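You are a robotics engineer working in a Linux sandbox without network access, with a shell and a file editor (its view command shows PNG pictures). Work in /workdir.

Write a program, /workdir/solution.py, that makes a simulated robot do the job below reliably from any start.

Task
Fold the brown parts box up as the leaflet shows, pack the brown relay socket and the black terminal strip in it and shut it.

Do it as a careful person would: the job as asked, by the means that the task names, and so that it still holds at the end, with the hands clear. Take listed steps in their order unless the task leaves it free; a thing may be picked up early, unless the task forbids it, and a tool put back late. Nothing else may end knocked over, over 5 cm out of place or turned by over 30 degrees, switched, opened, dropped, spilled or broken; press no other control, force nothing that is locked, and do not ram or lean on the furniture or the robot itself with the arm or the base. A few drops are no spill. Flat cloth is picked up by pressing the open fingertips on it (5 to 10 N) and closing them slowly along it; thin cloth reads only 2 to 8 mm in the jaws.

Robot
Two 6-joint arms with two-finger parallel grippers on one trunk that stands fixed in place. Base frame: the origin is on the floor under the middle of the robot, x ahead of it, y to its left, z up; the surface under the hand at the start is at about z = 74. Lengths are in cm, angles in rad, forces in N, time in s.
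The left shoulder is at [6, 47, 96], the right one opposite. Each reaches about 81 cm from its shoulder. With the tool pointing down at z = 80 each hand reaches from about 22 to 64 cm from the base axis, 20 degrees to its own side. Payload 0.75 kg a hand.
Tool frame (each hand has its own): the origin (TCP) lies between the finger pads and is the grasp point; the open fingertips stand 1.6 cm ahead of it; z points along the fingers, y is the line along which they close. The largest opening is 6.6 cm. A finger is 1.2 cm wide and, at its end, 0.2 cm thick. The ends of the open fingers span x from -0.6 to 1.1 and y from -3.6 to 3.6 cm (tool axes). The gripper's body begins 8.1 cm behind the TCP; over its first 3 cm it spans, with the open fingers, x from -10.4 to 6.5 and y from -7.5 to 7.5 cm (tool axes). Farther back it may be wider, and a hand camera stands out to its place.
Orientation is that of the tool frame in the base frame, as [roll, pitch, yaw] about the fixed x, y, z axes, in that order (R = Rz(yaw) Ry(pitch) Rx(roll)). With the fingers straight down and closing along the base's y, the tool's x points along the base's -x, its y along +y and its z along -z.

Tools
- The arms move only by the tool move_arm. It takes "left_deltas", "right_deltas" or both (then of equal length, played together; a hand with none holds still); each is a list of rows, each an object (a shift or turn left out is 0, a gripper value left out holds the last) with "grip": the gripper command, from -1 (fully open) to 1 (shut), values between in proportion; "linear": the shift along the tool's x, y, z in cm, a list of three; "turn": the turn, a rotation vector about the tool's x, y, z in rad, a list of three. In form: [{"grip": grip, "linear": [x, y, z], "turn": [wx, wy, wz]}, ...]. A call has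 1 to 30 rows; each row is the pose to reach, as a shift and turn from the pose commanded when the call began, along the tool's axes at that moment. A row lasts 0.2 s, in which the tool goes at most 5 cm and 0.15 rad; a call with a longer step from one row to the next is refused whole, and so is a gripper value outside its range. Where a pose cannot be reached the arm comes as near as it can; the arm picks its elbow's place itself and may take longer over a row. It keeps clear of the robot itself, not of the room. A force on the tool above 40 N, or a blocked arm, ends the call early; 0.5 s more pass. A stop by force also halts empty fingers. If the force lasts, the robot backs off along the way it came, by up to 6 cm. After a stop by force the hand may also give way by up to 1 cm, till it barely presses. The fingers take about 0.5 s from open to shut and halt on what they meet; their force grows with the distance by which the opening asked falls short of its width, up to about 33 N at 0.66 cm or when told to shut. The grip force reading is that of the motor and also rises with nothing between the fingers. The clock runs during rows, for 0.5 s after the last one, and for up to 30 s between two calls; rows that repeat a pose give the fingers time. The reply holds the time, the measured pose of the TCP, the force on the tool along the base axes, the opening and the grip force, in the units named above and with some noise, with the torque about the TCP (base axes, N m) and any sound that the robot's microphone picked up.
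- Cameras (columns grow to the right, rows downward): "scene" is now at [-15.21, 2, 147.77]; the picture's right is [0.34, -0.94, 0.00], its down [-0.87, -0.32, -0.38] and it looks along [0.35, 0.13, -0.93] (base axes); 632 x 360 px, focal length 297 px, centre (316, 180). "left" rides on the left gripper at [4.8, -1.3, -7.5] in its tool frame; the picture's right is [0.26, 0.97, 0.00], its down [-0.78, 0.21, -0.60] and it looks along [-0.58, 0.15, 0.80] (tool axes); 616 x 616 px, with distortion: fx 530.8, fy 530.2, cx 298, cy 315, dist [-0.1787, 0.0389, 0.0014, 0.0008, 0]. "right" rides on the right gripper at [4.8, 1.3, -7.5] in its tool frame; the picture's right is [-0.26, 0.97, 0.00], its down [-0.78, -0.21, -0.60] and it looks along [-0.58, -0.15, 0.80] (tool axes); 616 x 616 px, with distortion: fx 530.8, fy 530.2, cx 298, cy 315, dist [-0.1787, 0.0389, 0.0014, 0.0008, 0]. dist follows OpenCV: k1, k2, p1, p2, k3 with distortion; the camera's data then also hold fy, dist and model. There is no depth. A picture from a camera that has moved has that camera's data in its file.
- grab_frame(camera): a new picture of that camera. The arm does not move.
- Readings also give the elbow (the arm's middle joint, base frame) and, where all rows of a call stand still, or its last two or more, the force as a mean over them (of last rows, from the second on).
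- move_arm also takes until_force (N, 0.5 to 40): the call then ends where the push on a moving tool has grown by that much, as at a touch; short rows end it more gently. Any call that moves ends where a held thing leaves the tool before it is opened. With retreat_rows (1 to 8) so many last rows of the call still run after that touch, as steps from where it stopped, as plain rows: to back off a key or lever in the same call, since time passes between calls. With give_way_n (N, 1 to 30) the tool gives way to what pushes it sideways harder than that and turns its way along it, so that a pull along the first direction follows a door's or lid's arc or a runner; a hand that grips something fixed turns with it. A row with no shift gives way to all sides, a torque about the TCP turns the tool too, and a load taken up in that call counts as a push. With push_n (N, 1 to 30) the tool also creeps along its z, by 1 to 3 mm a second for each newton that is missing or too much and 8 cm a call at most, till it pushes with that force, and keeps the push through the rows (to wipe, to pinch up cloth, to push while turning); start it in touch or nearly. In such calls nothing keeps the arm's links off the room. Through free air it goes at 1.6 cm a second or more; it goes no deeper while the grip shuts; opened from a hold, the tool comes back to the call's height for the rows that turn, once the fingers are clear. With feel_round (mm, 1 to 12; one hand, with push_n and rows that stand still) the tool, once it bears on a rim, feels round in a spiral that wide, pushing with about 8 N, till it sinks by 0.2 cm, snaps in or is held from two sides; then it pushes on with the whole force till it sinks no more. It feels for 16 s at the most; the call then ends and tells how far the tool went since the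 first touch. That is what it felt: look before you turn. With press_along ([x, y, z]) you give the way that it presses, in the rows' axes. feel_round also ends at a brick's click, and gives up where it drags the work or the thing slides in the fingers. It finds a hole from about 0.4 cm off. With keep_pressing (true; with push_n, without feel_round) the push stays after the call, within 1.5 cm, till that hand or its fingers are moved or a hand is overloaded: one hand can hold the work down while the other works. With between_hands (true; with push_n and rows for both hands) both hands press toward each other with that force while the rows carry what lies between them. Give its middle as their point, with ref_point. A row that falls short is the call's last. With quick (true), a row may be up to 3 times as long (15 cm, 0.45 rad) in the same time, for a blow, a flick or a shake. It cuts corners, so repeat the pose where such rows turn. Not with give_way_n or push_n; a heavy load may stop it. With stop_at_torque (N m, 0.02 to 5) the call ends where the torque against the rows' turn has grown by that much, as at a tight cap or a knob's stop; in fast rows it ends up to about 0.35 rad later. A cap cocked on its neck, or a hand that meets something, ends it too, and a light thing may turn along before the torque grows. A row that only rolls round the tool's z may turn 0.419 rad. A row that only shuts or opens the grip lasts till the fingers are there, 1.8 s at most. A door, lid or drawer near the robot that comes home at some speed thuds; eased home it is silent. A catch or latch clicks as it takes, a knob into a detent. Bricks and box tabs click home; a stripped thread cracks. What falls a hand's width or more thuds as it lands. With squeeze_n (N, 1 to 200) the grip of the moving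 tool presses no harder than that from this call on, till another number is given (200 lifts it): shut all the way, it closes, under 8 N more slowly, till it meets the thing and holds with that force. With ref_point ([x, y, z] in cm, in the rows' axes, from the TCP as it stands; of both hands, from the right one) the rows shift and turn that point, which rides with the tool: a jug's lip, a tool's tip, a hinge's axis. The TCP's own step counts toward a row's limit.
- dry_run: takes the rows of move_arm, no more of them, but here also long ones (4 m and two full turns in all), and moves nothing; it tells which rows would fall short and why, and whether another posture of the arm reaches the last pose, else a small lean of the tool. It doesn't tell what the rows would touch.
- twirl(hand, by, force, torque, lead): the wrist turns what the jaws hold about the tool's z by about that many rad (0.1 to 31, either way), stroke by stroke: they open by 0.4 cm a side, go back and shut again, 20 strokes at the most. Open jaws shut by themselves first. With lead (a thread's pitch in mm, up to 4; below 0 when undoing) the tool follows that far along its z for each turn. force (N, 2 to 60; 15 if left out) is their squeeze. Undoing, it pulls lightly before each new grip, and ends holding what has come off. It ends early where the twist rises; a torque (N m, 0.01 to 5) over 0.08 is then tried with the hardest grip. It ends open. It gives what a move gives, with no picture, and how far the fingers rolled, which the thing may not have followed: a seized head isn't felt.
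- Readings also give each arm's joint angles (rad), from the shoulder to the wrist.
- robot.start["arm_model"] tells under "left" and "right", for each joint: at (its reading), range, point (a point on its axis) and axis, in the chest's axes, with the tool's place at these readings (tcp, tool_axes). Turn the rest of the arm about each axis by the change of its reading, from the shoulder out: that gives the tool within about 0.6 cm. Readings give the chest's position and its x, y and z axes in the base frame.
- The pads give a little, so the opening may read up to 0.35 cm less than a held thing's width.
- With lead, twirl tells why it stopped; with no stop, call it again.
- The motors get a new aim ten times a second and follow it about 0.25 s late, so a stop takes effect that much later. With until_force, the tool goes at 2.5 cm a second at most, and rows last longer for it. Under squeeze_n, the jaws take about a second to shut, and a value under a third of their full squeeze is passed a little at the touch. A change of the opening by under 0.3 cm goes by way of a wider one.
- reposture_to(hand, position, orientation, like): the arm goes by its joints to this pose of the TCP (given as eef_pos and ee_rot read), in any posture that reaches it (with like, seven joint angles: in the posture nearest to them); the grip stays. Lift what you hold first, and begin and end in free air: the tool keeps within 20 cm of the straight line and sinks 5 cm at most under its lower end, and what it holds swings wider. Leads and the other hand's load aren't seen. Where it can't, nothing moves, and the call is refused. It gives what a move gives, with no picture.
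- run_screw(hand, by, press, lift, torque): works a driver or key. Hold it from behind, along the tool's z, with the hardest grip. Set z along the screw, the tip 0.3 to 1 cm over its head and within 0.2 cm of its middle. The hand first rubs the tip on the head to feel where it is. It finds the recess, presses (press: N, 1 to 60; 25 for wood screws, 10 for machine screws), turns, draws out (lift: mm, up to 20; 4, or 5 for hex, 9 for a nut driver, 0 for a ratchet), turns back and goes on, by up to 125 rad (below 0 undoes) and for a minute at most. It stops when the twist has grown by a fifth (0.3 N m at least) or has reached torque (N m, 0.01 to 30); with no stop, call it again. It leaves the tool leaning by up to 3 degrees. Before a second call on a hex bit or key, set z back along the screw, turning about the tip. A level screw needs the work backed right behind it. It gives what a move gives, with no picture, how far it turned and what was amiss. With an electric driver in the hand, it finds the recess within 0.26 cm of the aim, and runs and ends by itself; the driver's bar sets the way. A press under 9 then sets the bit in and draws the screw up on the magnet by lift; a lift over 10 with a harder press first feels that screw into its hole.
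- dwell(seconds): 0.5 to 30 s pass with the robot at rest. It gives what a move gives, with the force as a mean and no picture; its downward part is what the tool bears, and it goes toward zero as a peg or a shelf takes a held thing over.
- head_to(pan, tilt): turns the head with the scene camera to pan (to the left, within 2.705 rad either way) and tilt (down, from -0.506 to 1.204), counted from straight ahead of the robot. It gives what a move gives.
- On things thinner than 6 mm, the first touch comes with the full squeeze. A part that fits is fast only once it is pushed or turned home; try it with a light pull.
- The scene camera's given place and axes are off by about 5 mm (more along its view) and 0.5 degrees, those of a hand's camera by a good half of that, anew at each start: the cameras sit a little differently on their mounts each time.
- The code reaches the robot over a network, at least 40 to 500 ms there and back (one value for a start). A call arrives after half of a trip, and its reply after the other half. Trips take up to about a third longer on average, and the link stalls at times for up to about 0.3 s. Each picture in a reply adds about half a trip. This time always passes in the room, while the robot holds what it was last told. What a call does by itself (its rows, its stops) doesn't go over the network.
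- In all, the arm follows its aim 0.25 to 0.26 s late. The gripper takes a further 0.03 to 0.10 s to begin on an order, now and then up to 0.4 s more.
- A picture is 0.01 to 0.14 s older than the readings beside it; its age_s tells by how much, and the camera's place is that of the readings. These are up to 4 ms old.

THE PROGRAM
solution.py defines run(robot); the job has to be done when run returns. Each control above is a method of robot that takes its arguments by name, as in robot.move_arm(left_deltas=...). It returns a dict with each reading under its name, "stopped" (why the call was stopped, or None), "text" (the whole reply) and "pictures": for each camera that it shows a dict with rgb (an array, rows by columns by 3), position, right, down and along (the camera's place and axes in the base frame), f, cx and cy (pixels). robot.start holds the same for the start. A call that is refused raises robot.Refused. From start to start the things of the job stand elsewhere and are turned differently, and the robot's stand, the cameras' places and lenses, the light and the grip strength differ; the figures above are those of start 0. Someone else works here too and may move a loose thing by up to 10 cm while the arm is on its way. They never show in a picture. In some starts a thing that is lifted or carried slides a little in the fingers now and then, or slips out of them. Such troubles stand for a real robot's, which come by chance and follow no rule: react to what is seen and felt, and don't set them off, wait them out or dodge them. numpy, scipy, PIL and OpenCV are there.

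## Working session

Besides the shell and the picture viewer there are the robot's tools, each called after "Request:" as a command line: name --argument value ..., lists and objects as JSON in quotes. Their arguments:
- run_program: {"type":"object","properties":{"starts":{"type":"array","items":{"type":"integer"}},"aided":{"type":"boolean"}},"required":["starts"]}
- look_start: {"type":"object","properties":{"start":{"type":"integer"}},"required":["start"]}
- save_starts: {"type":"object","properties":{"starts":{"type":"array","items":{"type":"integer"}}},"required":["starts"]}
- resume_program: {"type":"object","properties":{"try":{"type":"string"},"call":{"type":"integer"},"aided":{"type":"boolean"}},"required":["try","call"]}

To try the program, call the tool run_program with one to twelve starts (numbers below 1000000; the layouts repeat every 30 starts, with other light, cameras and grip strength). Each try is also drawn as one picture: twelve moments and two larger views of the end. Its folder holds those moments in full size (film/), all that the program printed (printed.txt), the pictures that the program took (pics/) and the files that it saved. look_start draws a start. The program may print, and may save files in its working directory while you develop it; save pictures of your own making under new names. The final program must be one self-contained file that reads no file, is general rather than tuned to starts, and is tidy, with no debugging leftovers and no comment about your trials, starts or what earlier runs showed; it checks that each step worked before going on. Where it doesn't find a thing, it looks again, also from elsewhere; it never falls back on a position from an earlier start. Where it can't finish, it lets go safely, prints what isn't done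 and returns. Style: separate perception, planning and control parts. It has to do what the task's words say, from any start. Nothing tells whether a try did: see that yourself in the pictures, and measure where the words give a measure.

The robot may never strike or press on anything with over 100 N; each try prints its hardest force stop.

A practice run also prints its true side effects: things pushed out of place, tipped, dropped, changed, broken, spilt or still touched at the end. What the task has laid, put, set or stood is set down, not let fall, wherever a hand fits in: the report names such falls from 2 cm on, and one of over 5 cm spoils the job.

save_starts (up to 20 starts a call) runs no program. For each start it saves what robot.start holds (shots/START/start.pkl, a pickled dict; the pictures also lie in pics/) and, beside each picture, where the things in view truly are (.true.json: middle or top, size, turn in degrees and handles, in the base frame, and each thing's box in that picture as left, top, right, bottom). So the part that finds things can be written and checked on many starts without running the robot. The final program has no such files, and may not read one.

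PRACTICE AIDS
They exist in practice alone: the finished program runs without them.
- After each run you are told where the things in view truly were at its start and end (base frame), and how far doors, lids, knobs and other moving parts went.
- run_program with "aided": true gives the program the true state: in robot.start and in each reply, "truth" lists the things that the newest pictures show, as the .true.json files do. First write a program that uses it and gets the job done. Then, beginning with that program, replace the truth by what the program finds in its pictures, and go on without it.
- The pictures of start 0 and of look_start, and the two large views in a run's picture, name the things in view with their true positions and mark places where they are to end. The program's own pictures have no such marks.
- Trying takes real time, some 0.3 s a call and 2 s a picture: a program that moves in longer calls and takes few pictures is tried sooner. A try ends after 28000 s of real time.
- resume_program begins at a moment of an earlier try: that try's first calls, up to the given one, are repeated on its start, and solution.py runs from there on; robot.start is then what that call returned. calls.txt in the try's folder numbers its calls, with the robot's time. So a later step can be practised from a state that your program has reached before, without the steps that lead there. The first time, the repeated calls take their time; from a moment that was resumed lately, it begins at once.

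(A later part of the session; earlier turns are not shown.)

```bash
cd /workdir && cp -r src old/src11a && ls runs | tail -15 && wc -l src/*.py && cat runs/063_start47/log.txt | cut -c1-260 | tail -120
```

```text
062_start42
062_start43
062_start45
063_start32
063_start34
063_start36
063_start37
063_start39
063_start40
063_start41
063_start45
063_start47
063_start48
063_start50
063_start52
  285 src/a_base.py
  415 src/b_perception.py
  401 src/c_planning.py
  195 src/d_control.py
  572 src/e_job.py
 1868 total
== 0 finding the blank call 2 t2
== 1 lining the blank up call 5 t7
#7 t12 confirm<drag (35.2+1.32,-3.7+0.27,67-0.2) 
#16 t25 drag<bring (34.0+1.23,-18.1+0.09,85-0.0) 
#18 t28 drag<bring (33.3+1.30,-19.1+0.02,89+0.2) 
#20 t30 bring<calibrate (33.3+1.27,-19.1+0.05,89+0.3) 
#22 t35 calibrate (33.3+1.29,-19.1+0.10,89+0.3) 
   scene [ 0.25  0.55 -0.31] [-0.49  0.34  0.33] []
   left [ 0.02 -0.36 -0.3 ] [-0.09  0.12  0.12] [ 0.11 -0.59  0.48  1.79 -1.27 -1.08]
   right [-0.22 -0.08 -0.16] [0.18 0.03 0.01] [-1.17 -0.13  0.1   1.49  2.23 -3.64]
#55 t93 calibrated (33.3-0.54,-19.1-0.46,89-0.1) 
   {'side': {-1: (34.5, -19.0), 1: (40.3, -19.0)}, 'front': (32.0, -19.0), 'roll': (31.0, -10.0), 'lid': (35.5, -10.0)}
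== 2 raising a side call 55 t93
#57 t101 confirm<drag (33.3-0.52,-19.1-0.46,89-0.2) 
#66 t112 drag<bring (35.4-0.53,-18.6-0.48,91-0.7) 
#68 t114 bring<raise_side (35.4-0.51,-18.6-0.50,91-0.6) 
#72 t120 confirm<prise+r (35.4-0.55,-18.6-0.48,91-0.7) 
#85 t144 confirm<raise_side+r (34.5-0.58,-18.7-0.46,90-0.7) sF14+0
#99 t174 raise_side+r (34.2-0.44,-18.3-0.46,89-0.7) sF94+0 eFf-38+1 eFb-34-0
== 3 raising a side call 99 t174
#103 t182 confirm<take (34.3-0.48,-18.2-0.46,89-0.3) 
#109 t189 bring<raise_side (40.6-0.43,-18.3-0.53,90-0.6) 
#112 t192 confirm<prise+r (40.6-0.45,-18.3-0.51,90-0.5) 
#125 t214 confirm<raise_side+r (41.3-0.53,-18.4-0.46,90-0.4) sN14+0
#142 t249 raise_side+r (41.1-0.51,-17.9-0.50,90+0.0) sN95-0 eNf-40+1 eNb-34-0
== 4 turning the ears in call 142 t249
#148 t265 confirm<turn_ears (41.0-0.49,-18.0-0.52,90-0.6) eNb-34+1
#155 t295 confirm<turn_ears (41.0-0.51,-17.9-0.50,90-0.4) eNf-40-0
  >>[158] turn_ears stopped in row 5 (right hand): the held thing left the tool; the commanded pose is now the measured one
#167 t324 turn_ears+r (40.9-0.51,-18.0-0.53,90-0.7) sN85-1 eNf87-1 eNb85+1
== 5 turning the ears in call 167 t324
#171 t335 confirm<take (40.9-0.44,-18.0-0.48,90-0.7) 
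#176 t342 bring<turn_ears (34.9-0.41,-18.4-0.49,90-0.5) 
#181 t348 confirm<turn_ears (34.8-0.42,-18.4-0.49,90-1.0) eFb-34-0
#189 t380 confirm<turn_ears (34.7-0.39,-18.3-0.52,90-1.1) eFf-37+1
#196 t403 turn_ears+r (34.1-0.57,-18.4-0.48,88-0.6) sF87+0 eFf91+2 eFb84+1
== 6 raising the front wall call 196 t403
#200 t414 confirm<take (34.1-0.47,-18.4-0.43,88-0.6) 
#205 t419 raise_front (32.3-0.25,-18.2-0.50,90-0.3,tilt1) 
#215 t440 raise_front (32.8-0.40,-18.2-0.55,90-0.4,tilt1) fr37+2
#218 t444 raise_front (30.8-0.51,-9.4-0.46,91-0.9) fr37+1
== 7 rolling the inner wall over call 218 t444
#223 t456 confirm<roll_inner+l (31.0-0.49,-9.2-0.40,91-0.8) fr36+1
  >>[226] roll_inner stopped in row 11 (left hand): the held thing left the tool; the commanded pose is now the measured one
  >>[227] roll_inner stopped (left hand): the held thing left the tool; the commanded pose is now the measured one
  >>[233] close_wall<roll_inner stopped in row 4 (left hand): the held thing left the tool; the commanded pose is now the measured one
  >>[236] close_wall<roll_inner stopped in row 2 (left hand): the held thing left the tool; the commanded pose is now the measured one
  >>[245] close_wall<roll_inner heard: click, click
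#254 t507 roll_inner+l (30.8-0.42,-9.5-0.43,91-1.1) fr90-1 to81+9
== 8 raising the back wall call 254 t507
#258 t515 confirm<take (30.6-0.49,-9.6-0.45,91-1.0) to81+9
#265 t522 raise_back (35.9-0.32,-9.4-0.46,91-0.8) to82+8 in99-9
#272 t536 confirm<hold_wall (36.3-0.28,-9.2-0.47,91-0.2) to82+8
#279 t557 raise_back (36.3-0.33,-9.2-0.43,91-1.3) ba0+48 li31-1
== 9 folding a wing call 279 t557
#286 t602 fold_wing (36.3-0.36,-9.2-0.59,90-0.7) ba0+40 li27-4 fl-21+12 wN92-5
== 10 folding a wing call 286 t602
#292 t642 fold_wing (36.0-0.33,-9.4-0.43,89-1.2) ba0+34 li24-0 fl-21+7 wF84+5
== 11 folding the flap call 292 t642
#299 t661 fold_flap (35.9-0.26,-9.4-0.48,88-0.5) ba0+29 li30+1 fl54+1
== 12 packing a part call 299 t661
#302 t668 pack (35.9-0.27,-9.4-0.42,89-1.4) 
  parts#303 scene ter[ 0.3 -0.9]h-4z75s[2.9 2. ] rel[ 0.1 -0.6]h-1z75s[4.7 3.3]
  parts#305 left ter[ 0.1 -0.5]h1z75s[4.8 3.1]
  there#309 49 1.0
== 13 packing a part call 323 t697
#325 t702 pack (35.9-0.26,-9.4-0.43,89-1.4) 
  parts#326 scene ter[-1.1 -0.6]h-1z75s[3.4 2.5] rel[ 0.1 -0.7]h-2z75s[4.6 3.3]
  parts#328 left rel[ 0.3 -0.5]h0z75s[5.2 4.7]
  there#331 49 1.0
== 14 shutting the lid call 343 t728
#344 t728 shut (36.1-0.25,-9.2-0.49,88-1.1) ba31-1 li29+1 fl54+1
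#346 t733 confirm<hold_wall (36.1-0.24,-9.2-0.51,88-1.1) 
#352 t748 confirm<shut (36.3-0.31,-9.2-0.51,88-0.6) 
   probe#354 r e[ 0.1 -0.  -0. ] F[-2.2, -1.5, 2.0] (36.3,-9.2,88,t0) ba31 li29 fl54 wN92 wF84 sN90 sF90 eNb90 eFb90
   probe#356 r e[ 0.  -0.1 -0.1] F[-1.7, -3.1, -1.5] (36.3,-9.2,88,t0) ba83 li42 fl54 wN92 wF84 sN90 sF90 eNb90 eFb90
   probe#358 r e[ 1.  -0.8  0.9] F[-4.3, -12.5, 10.8] (37.0,-8.7,93,t0) ba90 li40 fl53 wN92 wF84 sN90 sF90 eNb90 eFb90
!! shutting the lid: the wings do not go in
#365 t772 review (36.7-0.27,-8.0-0.52,92-0.6) ba44-2 li31+2 fl53+0
#366 t772 shut (36.7-0.27,-8.0-0.51,92-0.6) ba44-2 li31+3 fl53+0
#368 t780 confirm<take (36.7-0.26,-8.0-0.43,92-0.5) 
#375 t788 bring<shut (35.8-0.23,-9.5-0.48,91-1.0) 
#377 t792 confirm<hold_wall (35.8-0.25,-9.5-0.46,91-0.9) 
#384 t809 confirm<shut (36.2-0.30,-9.4-0.44,92-0.9) 
   probe#386 r e[-0.1  0.   0.1] F[-2.6, -0.6, 2.9] (36.2,-9.4,92,t0) ba43 li30 fl53 wN92 wF81 sN90 sF90 eNb90 eFb90
   probe#388 r e[ 0.   0.  -0.1] F[-0.5, -2.2, -1.6] (36.2,-9.4,92,t0) ba86 li43 fl53 wN92 wF81 sN90 sF90 eNb90 eFb90
   probe#390 r e[ 1.1 -0.9  0.9] F[-4.3, -13.9, 11.2] (36.8,-8.8,97,t0) ba89 li41 fl53 wN92 wF81 sN90 sF90 eNb90 eFb90
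!! shutting the lid: the wings do not go in
#397 t832 review (36.6-0.26,-8.5-0.58,97-0.9) ba46-1 li31+2 fl53+2
#398 t832 shut (36.6-0.26,-8.5-0.57,97-0.9) ba46-1 li31+2 fl53+1
#400 t841 confirm<take (36.6-0.28,-8.5-0.43,97-0.7) 
#410 t852 bring<shut (35.9-0.28,-9.6-0.49,91-1.3) 
#412 t856 confirm<hold_wall (35.9-0.29,-9.6-0.48,91-1.2) 
#418 t872 confirm<shut (36.3-0.28,-9.5-0.45,91-0.4) 
   probe#420 r e[ 0.1 -0.  -0.2] F[-2.5, -0.3, 1.4] (36.3,-9.5,91,t0) ba44 li30 fl53 wN92 wF81 sN90 sF90 eNb90 eFb90
   probe#422 r e[-0. -0. -0.] F[-0.4, -1.6, -2.9] (36.3,-9.5,91,t0) ba85 li44 fl53 wN92 wF81 sN90 sF90 eNb90 eFb90
   probe#424 r e[ 1.1 -0.8  1. ] F[-5.4, -14.2, 11.3] (37.0,-8.9,96,t0) ba89 li41 fl52 wN92 wF81 sN90 sF90 eNb90 eFb90
!! shutting the lid: the wings do not go in
#431 t895 review (36.6-0.30,-8.4-0.55,96-0.6) ba45+0 li31+0 fl52+2
!! Not done from 14 shutting the lid
```

```bash
cd /workdir && cat src/e_job.py
```

```text
# ======================================================================
# The job: each step acts, looks whether it worked, and is tried again if not
# ======================================================================

def around(box, name, width, step):
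    return {name: (box.folds[name] - width, box.folds[name] + width, step)}


class Job:
    def __init__(self, robot):
        self.body, self.eyes = Body(robot), Eyes()
        self.left, self.right = self.body.left, self.body.right
        self.box = self.places = None
        self.calibrated = self.locked = False
        self.doubts, self.packed = [], []      # creases that the present step changes; places of the parts in the box

    def steps(self):
        """(what it is, the action, the test that it is done, tries) in the leaflet's order."""
        def folded(name, least):
            return lambda: self.box.folds[name] >= least

        steps = [('finding the blank', self.survey, lambda: self.places, 3),
                 ('lining the blank up', self.calibrate, lambda: self.calibrated, 4)]
        for side in (FAR, NEAR):
            steps += [('raising a side', partial(self.raise_side, side), folded(('side', side), 86), 6)]
        for side in (NEAR, FAR):
            steps += [('turning the ears in', partial(self.turn_ears, side), partial(self.ears_in, side), 4)]
        steps += [('raising the front wall', self.raise_front, folded('front', 22), 4),
                  ('rolling the inner wall over', self.roll_inner, lambda: self.locked, 6),
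                  ('raising the back wall', self.raise_back, lambda: self.lid_angle() > 45, 4)]
        for side in (NEAR, FAR):
            steps += [('folding a wing', partial(self.fold_wing, side), folded(('wing', side), 81), 4)]
        steps += [('folding the flap', self.fold_flap, folded('flap', 40), 4)]
        for count in (1, 2):
            steps += [('packing a part', self.pack, lambda count=count: len(self.packed) >= count, 6)]
        return steps + [('shutting the lid', self.shut, lambda: self.box.folds['back'] > 80 and self.lid_angle() > 170, 3)]

    def work(self, what, act, done, tries):
        for attempt in range(tries):
            try:
                act(attempt)
            except Trouble as trouble:
                print(f'{what}: {trouble}')
                self.withdraw()
                self.review()
            if done():
                return
        raise Trouble(what)

    # ------------------------------------------------------------------ looking

    def look(self, camera):
        picture = self.body.robot.grab_frame(camera=camera)['pictures'][camera]
        if camera == 'scene':
            return self.eyes.view(camera, picture)
        arm = getattr(self.body, camera)
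        return self.eyes.view(camera, picture, arm.nominal, arm.measured_joints(), arm.read('finger_gap'))

    def observe(self, *doubts, hand=None):
        views = [self.look('scene')] + ([self.look(hand.name)] if hand else [])
        box = track(self.box, views, doubts)
        if box is None:
            raise Trouble('the box does not look as it should')
        self.box = box

    def confirm(self, *doubts, hand=None):
        """Look once more with the hands in place, before they touch."""
        before = self.box
        self.observe(*doubts, hand=hand)
        if np.linalg.norm(self.box.origin - before.origin) > 1.6 or abs(wrap(self.box.heading - before.heading)) > 6:
            raise Trouble('the box has been moved')

    def expect(self, folds):
        self.box = self.box.folded(folds)

    def review(self):
        """After a trouble: look at all the creases that the present step may have changed."""
        if self.box:
            try:
                self.observe(*self.doubts)
            except Trouble as trouble:
                print(trouble)

    def survey(self, attempt):
        self.body.robot.head_to(pan=(0, 0.3, -0.3)[attempt], tilt=0.9)
        self.body.travel(REST['left'], REST['right'])
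        view = self.look('scene')
        box = track(locate(Box(40, -10, 0), view, 40, np.arange(-180, 180, 4)), [view], [])
        if box is None:
            raise Trouble('it is not in sight')
        self.box, self.places = box, Places(Surroundings(view, box))

    def calibrate(self, attempt):
        self.bring(*self.places.side[FAR], tolerance=1.5)
        self.body.travel(REST['left'], REST['right'])
        self.observe()
        before, views = self.box, []
        for arm in (self.right, self.left):
            for way in survey_ways(before, arm.name):
                if feasible(arm.kin, way):
                    arm.travel(way)
                    views.append(self.look(arm.name))
            arm.travel(REST[arm.name])
        views.append(self.look('scene'))
        if agreement(before, views[-1:])[0] < 0.88:
            raise Trouble('the blank has been moved')
        self.box = self.eyes.calibrate(before, views)
        if agreement(self.box, views[:-1])[0] < 0.85:
            raise Trouble('the cameras do not agree')
        for arm in (self.left, self.right):
            arm.calibrate(self.eyes.errors[arm.name][6:])
        self.places, self.calibrated = Places(Surroundings(views[-1], self.box)), True

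    # ------------------------------------------------------------------ holding and moving the box

    def withdraw(self):
        """Let go and take both hands clear, last the one that holds the box down."""
        for arm in sorted((self.right, self.left), key=lambda arm: arm.way.force.any()):
            try:
                loose = arm.way.but(gap=min(OPEN, arm.read('finger_gap') + 1.2), force=NONE)
                arm.go(loose, squeeze_n=200)
                if loose.tip()[2] < TABLE + 24:
                    self.back_off(arm)
                arm.travel(REST[arm.name])
            except Trouble as trouble:
                print(trouble)

    def back_off(self, arm):
        out = drawn_back(arm.way, 6)
        high = out.but(max(0, TABLE + 14 - out.tip()[2]) * UP + 0.15 * (arm.kin.shoulder - out.pos) * (1, 1, 0))
        arm.go(*next((ways for ways in ([out, high], [out]) if arm.solve(interpolate(arm.way, ways, 3.5))), [arm.way.but(7 * UP)]))

    def hold(self, arm, way, force):
        arm.travel(way.but(8 * UP), way.but(0.8 * UP))
        arm.settle(0.3)
        arm.press(way, force)

    def is_at(self, goal, tolerance):
        return np.linalg.norm(self.box.origin - goal.origin) < tolerance and abs(wrap(self.box.heading - goal.heading)) < 3 * tolerance

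    def bring(self, x, y, tolerance=1.0):
        """Put the box in a place, by whichever hold its state allows."""
        goal = self.box.placed(x, y, SQUARE)
        for _ in range(3):
            if self.is_at(goal, tolerance):
                return
            if self.locked:
                self.carry(self.left, wall_grips, goal)
            elif self.box.folds['side', FAR] > 60:
                self.carry(self.right, side_grips, goal)
            else:
                self.drag(goal, tolerance)
            self.observe()
        if not self.is_at(goal, 1.5 * tolerance):
            raise Trouble('the box did not come to its place')

    def drag(self, goal, tolerance):
        goal, ways = drag_ways({'left': self.left.kin, 'right': self.right.kin}, self.box, goal)
        ways = dict(zip((self.left, self.right), ways))
        self.body.travel(*[way.but(7 * UP) for way in ways.values()])
        self.confirm()
        for arm, way in ways.items():
            arm.go(way.but(2 * UP))
            arm.press(way.but(0.8 * UP), 9)
        for _ in range(4):
            count = 2 + math.ceil(max(np.linalg.norm(goal.origin - self.box.origin) / 1.3, abs(wrap(goal.heading - self.box.heading)) / 3))
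            self.body.play({arm: drag_path(arm.way, self.box, goal, count) for arm in ways})
            self.box = self.box.placed(goal.x, goal.y, goal.heading)
            self.observe()
            if self.is_at(goal, 0.6 * tolerance) or not self.is_at(goal, 4):
                break
        self.body.both(*[[arm.way.but(0.6 * UP, force=NONE), arm.way.but(9 * UP, force=NONE)] for arm in ways])

    def take(self, arm, grips, goal):
        """Pinch the box and slide it to the goal; the hand stays shut on it."""
        start = grips(arm.kin, self.box, goal)[0]
        arm.travel(start.but(7 * UP))
        self.confirm()
        start, end = grips(arm.kin, self.box, goal)
        arm.go(start.but(7 * UP), start)
        arm.settle(0.25)
        arm.go(start.but(gap=0))
        arm.go(end.but(gap=0), step=2)
        arm.settle(0.2)
        self.box = self.box.placed(goal.x, goal.y, goal.heading)

    def let_go(self, arm):
        arm.go(arm.way.but(gap=3), arm.way.but(7 * UP, 3))

    def carry(self, arm, grips, goal):
        self.clear(self.left if arm is self.right else self.right)
        self.take(arm, grips, goal)
        self.let_go(arm)

    def clear(self, arm):
        """Take a hand off the box and out of the other's way."""
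        if arm.way.force.any():
            arm.lift()
        if np.linalg.norm(arm.way.pos - self.box.origin) < 27:
            way = bearing(self.box, 26, 0, self.box.U, 25, OPEN).but(13 * UP) if arm is self.left else REST['right']
            arm.travel(way if feasible(arm.kin, way) else REST[arm.name])

    # ------------------------------------------------------------------ sides and ears

    def raise_side(self, side, attempt):
        name = ('side', side)
        ears = [{('ear', side, end): (-76, 20, 3)} for end in (FRONT, BACK)]
        self.doubts = [{name: (0, 104, 2)}, *ears]
        self.bring(*self.places.side[side])
        self.clear(self.left)
        if self.box.folds[name] < 8:
            self.prise(side, (2.5, 3.2, 1.8, 3.7, 1.2, 2.8)[attempt])
        self.right.travel(SidePlan(self.box, side).at(6.7, 6.5))
        self.confirm({name: (0, 104, 2)}, hand=self.right)
        if self.box.folds[name] < 6:
            raise Trouble('it has sprung flat again')
        self.fold_over(side, 8 + 6 * (self.box.folds[name] > 60))
        self.expect({name: 92, ('ear', side, FRONT): -35, ('ear', side, BACK): -35})
        self.observe({name: (0, 104, 2)}, *ears, hand=self.right)

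    def prise(self, side, tilt):
        arm = self.right
        arm.travel(SidePlan(self.box, side).straddle(tilt).but(6 * UP))
        self.confirm(hand=arm)
        plan = SidePlan(self.box, side)
        down = plan.straddle(tilt)
        arm.go(down.but(0.8 * UP))
        arm.settle()
        arm.press(down.but(0.1 * UP), 15)
        arm.go(arm.way.but(gap=4.88), squeeze_n=12)
        way, pivot = arm.way, arm.measured().tip(-plan.out)
        for angles in ((0, 0.4, 0.8, 1.2, 1.6, 2, 2.5, 3, 3.7, 4.5, 6, 8, 11), np.linspace(15, 36, 6)):
            if arm.read('finger_gap') > 5.05:
                arm.go(*plan.prise(way, pivot, angles), step=1)
        caught = arm.read('finger_gap') > 5.05
        arm.go(arm.way.but(0.4 * UP, force=NONE), arm.way.but(0.4 * UP, OPEN, NONE), rest=1)
        arm.go(arm.way.but(3 * UP), squeeze_n=200)
        self.expect({('side', side): 15 * caught})

    def fold_over(self, side, seconds):
        plan, arm = SidePlan(self.box, side), self.right
        self.hold(self.left, plan.hold(self.left.kin), 20)
        self.left.go(self.left.way.but(force=self.left.way.force + 3 * plan.out))
        arm.go(plan.at(6.7, 5), plan.at(6.5, 0.45), step=1.5)
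        arm.settle(0.2)
        arm.go(*plan.rise(), step=1)
        arm.settle(0.2)
        for force in range(13, 21):
            angle = plan.angle(arm.measured())
            if angle > 153:
                break
            arm.go(plan.further(min(158, angle + 5), force), rest=5)
        self.body.wait(seconds)
        arm.go(*plan.leave())

    def ear_in(self, side, end):
        return self.box.folds['ear', side, end] >= (80 if end == FRONT else 84)

    def ears_in(self, side):
        return self.ear_in(side, FRONT) and self.ear_in(side, BACK)

    def turn_ears(self, side, attempt):
        arm = self.right
        self.doubts = [{('ear', side, end): (-76, 112, 3)} for end in (FRONT, BACK)]
        self.bring(*self.places.side[side])
        if self.left.way.force.any():
            self.left.lift()
        self.hold(self.left, bearing(self.box, 18.2, 0, self.box.U, 37, OPEN), 15)
        for end in (BACK, FRONT):
            if not self.ear_in(side, end):
                plan = EarPlan(self.box, side, end)
                arm.travel(plan.at(plan.begin, 3).but(7 * UP))
                self.confirm(around(self.box, plan.name, 15, 3))
                plan = EarPlan(self.box, side, end)
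                arm.go(plan.at(plan.begin, 3).but(7 * UP), plan.at(plan.begin, 3))
                arm.settle(0.25)
                arm.go(*plan.swing())
                self.body.wait((6 if end == FRONT else 12) + 5 * attempt)
                arm.go(*plan.leave())
                self.expect({plan.name: 88})
        arm.travel(overhead(self.box))
        self.observe(around(self.box, ('side', side), 8, 2), *self.doubts, hand=arm)

    # ------------------------------------------------------------------ the double front wall

    def raise_front(self, attempt):
        left, right = self.left, self.right
        self.doubts = [{'front': (0, 80, 3)}]
        self.clear(left)
        self.take(right, side_grips, self.box.placed(*self.places.front, SQUARE))
        self.observe()
        plan, grip = FrontPlan(self.box), right.way
        outside = plan.under(3.6, 12.8)
        left.travel(outside.but(8 * UP), outside)
        left.settle(0.2)
        right.go(plan.tilted(grip), step=1)
        right.settle(0.2)
        left.go(plan.under(4.5, 10.2), plan.under(7), step=1)
        right.go(grip, step=1)
        left.go(*map(plan.under, range(12, 83, 7)), step=2)
        self.body.wait(2)
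        left.go(*map(plan.under, (70, 60, 50)), drawn_back(plan.under(45), 6))
        self.expect({'front': 42})
        self.clear(left)
        self.observe(*self.doubts)
        if self.box.folds['front'] >= 22:
            goal = self.box.placed(*self.places.roll, SQUARE)
            right.go(grip.but(goal.origin - self.box.origin), step=2)
            right.settle(0.2)
            self.box = self.box.placed(goal.x, goal.y, self.box.heading)
        self.let_go(right)
        self.observe(*self.doubts)

    def roll_inner(self, attempt):
        left = self.left
        self.doubts = [{'front': (20, 95, 5), 'top': (0, 90, 10)}, {'inner': (0, 90, 6)}]
        self.bring(*self.places.roll, tolerance=1.3)
        self.hold(self.right, bearing(self.box, -4.5, 0, self.box.U, -28, 0.8), 12)
        left.travel(FrontPlan(self.box).approach().but(5 * UP + 2 * self.box.U))
        self.confirm(around(self.box, 'front', 12, 3), hand=left)
        plan = FrontPlan(self.box)
        if self.box.folds['front'] < 84:
            left.go(plan.approach())
            left.settle(0.2)
            left.go(*plan.raise_wall(), step=0.8)
            left.go(*plan.roll(), step=0.6)
            self.close_wall(plan)
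        self.expect({'front': 90, 'top': 90, 'inner': 90})
        for w in (1, 5, -3):
            top = plan.flat_on_top(w)
            left.go(top.but(2.5 * UP), top.but(0.6 * UP))
            left.settle()
            left.press(top, 18 + attempt)
            self.body.wait(5)
            left.lift(3)
            if self.body.clicks >= 2:
                break
        left.go(wall_grips(left.kin, self.box, self.box)[0].but(8 * UP))
        self.observe({'front': (40, 95, 5)}, hand=left)
        if self.box.folds['front'] < 84:
            raise Trouble('it has sprung open')
        if not self.body.clicks and attempt < 4:
            raise Trouble('the tabs have not clicked home')
        self.locked = True
        self.expect({name: 90 for name in self.box.folds if name in ('front', 'top', 'inner') or name[0] in ('side', 'ear')})

    def close_wall(self, plan):
        """Pinch the inner wall shut against the front wall, rocking its tabs past the base."""
        left = self.left
        left.go(plan.pinch(2.8, 0.9, 0, -3 * UP), step=0.4, rest=2)
        z = left.measured().tip()[2] - TABLE
        left.go(plan.pinch(2.3, z + 0.1), plan.pinch(1.5, z + 0.3, 2), step=1)
        left.go(left.way.but(gap=0), rest=3)
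        for up, lean in ((0.7, 5), (0.5, -2), (0.7, 5), (0.5, -2)):
            if left.read('finger_gap') > 1.0:
                left.go(plan.pinch(1.1, z + up, lean).but(gap=0), rest=3)
        left.go(plan.pinch(0.9, z, -2, -10 * UP).but(gap=0), rest=3)
        closed = left.read('finger_gap') < 1.3
        left.go(plan.pinch(1.2, 1.0), plan.pinch(1.8, 1.0).but(0.3 * self.box.U), rest=1)
        if not closed:
            raise Trouble('the inner wall has jammed')
        left.go(left.way.but(gap=2.5), left.way.but(7 * UP, 2.5))

    # ------------------------------------------------------------------ back wall, wings and flap

    def hold_wall(self):
        if not self.left.way.force.any():
            self.left.travel(ledge(self.box, 7, 12))
            self.confirm()
            self.left.go(ledge(self.box, 7, 8), ledge(self.box, 6.6, 6.6))
            self.left.settle(0.25)
            self.left.press(ledge(self.box, 6.6, 5.9), 14)

    def lid_doubts(self):
        return [around(self.box, 'back', 16, 4) | around(self.box, 'lid', 12, 4), {'flap': (-32, 56, 4)}]

    def raise_back(self, attempt):
        left, right = self.left, self.right
        self.doubts = [{'back': (0, 70, 5), 'lid': (0, 50, 5)}]
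        self.clear(right)
        if left.way.force.any():
            left.lift()
        self.take(left, wall_grips, self.box.placed(*self.places.lid, SQUARE))
        self.observe()
        plan, grip = LidPlan(self.box), left.way
        outside = plan.under(3, OPEN).but(-6 * self.box.U)
        right.travel(outside.but(10 * UP), outside)
        left.go(plan.tilted(grip))
        right.go(plan.under(3, OPEN), step=1.5)
        left.go(grip)
        self.let_go(left)
        self.hold_wall()
        plan = LidPlan(self.box)
        right.go(*plan.raise_back(), step=2.5)
        self.body.wait(6)
        right.go(*plan.leave_back())
        self.expect({'back': 45, 'lid': 30})
        self.observe(*self.doubts)

    def swing(self, at, begin, top, gap, seconds, end):
        """Pinch a panel at one angle, swing it to another, hold it there and let it come back."""
        arm = self.right
        arm.travel(drawn_back(at(begin, 4), 6), at(begin, 4))
        arm.settle(0.25)
        arm.go(at(begin, gap))
        arm.go(*[at(a, gap) for a in np.linspace(begin, top, math.ceil((top - begin) / 6.5) + 1)[1:]])
        self.body.wait(seconds)
        back = [at(a, 1.4) for a in np.linspace(top - 17, end + 8, 6)]
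        arm.go(at(top - 10, 0.8), *back, at(end, 2.5), drawn_back(at(end, 2.5), 6))

    def fold_wing(self, side, attempt):
        name = ('wing', side)
        self.doubts = [*self.lid_doubts(), {name: (-10, 110, 3)}]
        self.bring(*self.places.lid, tolerance=1.5)
        self.hold_wall()
        self.swing(partial(LidPlan(self.box).wing, side), self.box.folds[name], 157, 0, 25, 115)
        self.expect({name: 91})
        self.observe(*self.doubts)

    def fold_flap(self, attempt):
        self.doubts = self.lid_doubts()
        self.bring(*self.places.lid, tolerance=1.5)
        self.hold_wall()
        self.swing(LidPlan(self.box).flap, self.box.folds['flap'], 108, 0.33, 2 + 4 * attempt, 66)
        self.expect({'flap': 54, 'back': 56 - self.box.folds['lid']})
        self.observe(*self.doubts)

    # ------------------------------------------------------------------ packing and shutting

    def loose_parts(self, camera, centre, half, scale):
        """The parts that a camera sees outside the box, those on the board first; notes those inside."""
        parts = find_parts(self.look(camera), centre, half, scale)
        inside = [(part.foot - self.box.origin) @ self.box.rot for part in parts if self.box.holds(part.foot)]
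        self.packed = max(inside, self.packed, key=len)
        parts = [part for part in parts
                 if np.linalg.norm((part.foot - self.left.kin.shoulder)[:2]) < 76 and not self.box.holds(part.foot)]
        return sorted(parts, key=lambda part: (-part.foot[2], np.linalg.norm(part.foot - self.box.origin)))

    def search(self):
        """What the left hand's camera finds on a round over the table."""
        for spot in search_spots(self.box):
            ways = viewpoints_over(self.left.kin, spot)
            if ways and len(self.packed) < 2:
                self.left.travel(ways[-1])
                yield from self.loose_parts('left', spot, 14, 8)

    def examine(self, part):
        """The part as the left hand's camera shows it from close by, or None if it is none."""
        for way in viewpoints_over(self.left.kin, part.foot)[:3]:
            self.left.travel(way)
            for seen in find_parts(self.look('left'), part.foot, 11, 12):
                if 3.9 < seen.size[0] < 6 and 1.5 < seen.size[1] < 5.4 and np.linalg.norm(seen.foot - part.foot) < 3:
                    return seen
        return None

    def withdraw_gently(self):
        if self.left.way.force.any():
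            self.left.lift()
        self.body.travel(REST['left'], REST['right'])

    def pack(self, attempt):
        left = self.left
        self.doubts = self.lid_doubts()
        self.bring(*self.places.lid, tolerance=1.5)
        self.withdraw_gently()
        self.observe()
        parts = self.loose_parts('scene', (45, 10), 42, 4)
        part = len(self.packed) < 2 and next(filter(None, map(self.examine, chain(parts, self.search()))), None)
        if len(self.packed) >= 2:
            return
        if not part:
            raise Trouble('no part is in sight')
        w = -3.4 if self.packed and self.packed[0][1] > 0 else 3.4
        plan = PackPlan(left.kin, self.box, part, [p for p in parts if np.linalg.norm(p.foot - part.foot) > 3], w)
        left.travel(plan.grip.but(6 * UP), plan.grip.but(2.5 * UP))
        left.settle()
        if not is_there(self.look('left'), part):
            raise Trouble('the part has been moved')
        left.go(plan.grip, step=1.5)
        if left.lag() > left.BLOCKED:
            raise Trouble('a finger has landed on the part')
        left.settle()
        left.go(left.way.but(gap=0), squeeze_n=25, rest=2)
        width = left.read('finger_gap')
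        if not 1.3 < width < 5.8:
            left.go(plan.grip, squeeze_n=200)
            raise Trouble('the part is not in the jaws')
        low, over = plan.carry()
        for ways in ([left.way.but(2.8 * UP)], [low], over):
            left.go(*ways, step=2.5)
            if left.read('finger_gap') < width - 1.2:
                raise Trouble('the part has slipped out')
        left.go(plan.drop.but(0.8 * UP), step=1.5)
        left.settle(0.25)
        left.go(plan.drop.but(force=-2 * UP), step=0.4, rest=1)
        loose = left.way.but(gap=min(OPEN, width + 1.0), force=NONE)
        left.go(loose, rest=2, squeeze_n=200)
        left.go(drawn_back(loose, 3), drawn_back(loose, 3).but(8 * UP))
        self.packed.append(np.array([0, w, 0]))

    def lid_angle(self):
        """From 0, flat on the table, to 180, shut."""
        return self.box.folds['back'] + self.box.folds['lid']

    def shut(self, attempt):
        self.doubts = [{'back': (10, 95, 5), 'lid': (15, 100, 5)}, {'flap': (0, 96, 6)}]
        self.observe(*self.lid_doubts())
        self.bring(*self.places.lid, tolerance=1.5)
        self.hold_wall()
        if self.lid_angle() < 88:
            self.right.travel(*ShutPlan(self.box).ease_side(3 + attempt))
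            self.right.travel(REST['right'])
        self.confirm()
        self.lower_lid()
        plan = ShutPlan(self.box)
        self.tuck_flap(plan, 3 + attempt)
        self.press_lid(plan)

    def lower_lid(self):
        right, plan = self.right, ShutPlan(self.box)
        right.travel(*plan.approach())
        right.go(*plan.raise_back(), step=1)
        right.go(*plan.lower_lid(), step=0.5)
        if right.lag() > right.BLOCKED:
            raise Trouble('the wings do not go in')
        right.settle()
        self.expect({'back': 90, 'lid': 61})
        self.observe(*self.lid_doubts())

    def tuck_flap(self, plan, push):
        left, U = self.left, self.box.U
        horn, cradle = plan.bend_flap()
        left.go(left.way.but(0.5 * UP, force=NONE), left.way.but(1.5 * UP + 4.5 * U, force=NONE), horn[0].but(1.5 * U))
        self.body.both(horn, cradle, step=1.5)
        self.body.both(*plan.guide_flap(push), step=0.3)
        for force in range(10, 23, 3):
            self.right.go(plan.cradle(78, force, 1), rest=2)
            self.expect({'lid': 77, 'flap': 100})
            self.observe({'back': (82, 90, 4), 'lid': (58, 94, 3)})
            if self.lid_angle() > 165:
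                return
        raise Trouble('the flap does not go in')

    def press_lid(self, plan):
        left, right = self.left, self.right
        self.body.both([left.way.but(1.5 * self.box.U + 0.8 * UP, force=NONE), ledge(self.box, 11, 9, 0)],
                       [plan.cradle(80, 7)], step=1.5)
        right.go(plan.cradle(85, 7), plan.cradle(90, 7), step=0.5, rest=2)
        self.expect({'lid': 90, 'flap': 90})
        top = ledge(self.box, 4.5, 5.9, 0)
        left.go(top.but(4 * UP), top.but(UP))
        left.press(top, 10)
        self.body.wait(15)
        right.go(drawn_back(right.way, 6))
        self.withdraw_gently()
        self.body.wait(4)
        self.observe(*self.doubts)


def run(robot):
    job = Job(robot)
    steps = job.steps()
    for index, step in enumerate(steps):
        try:
            job.work(*step)
        except Trouble:
            job.withdraw()
            print('Not done:', ', '.join(dict.fromkeys(what for what, *_ in steps[index:])))
            return
    print('The box is folded, packed and shut.')
```

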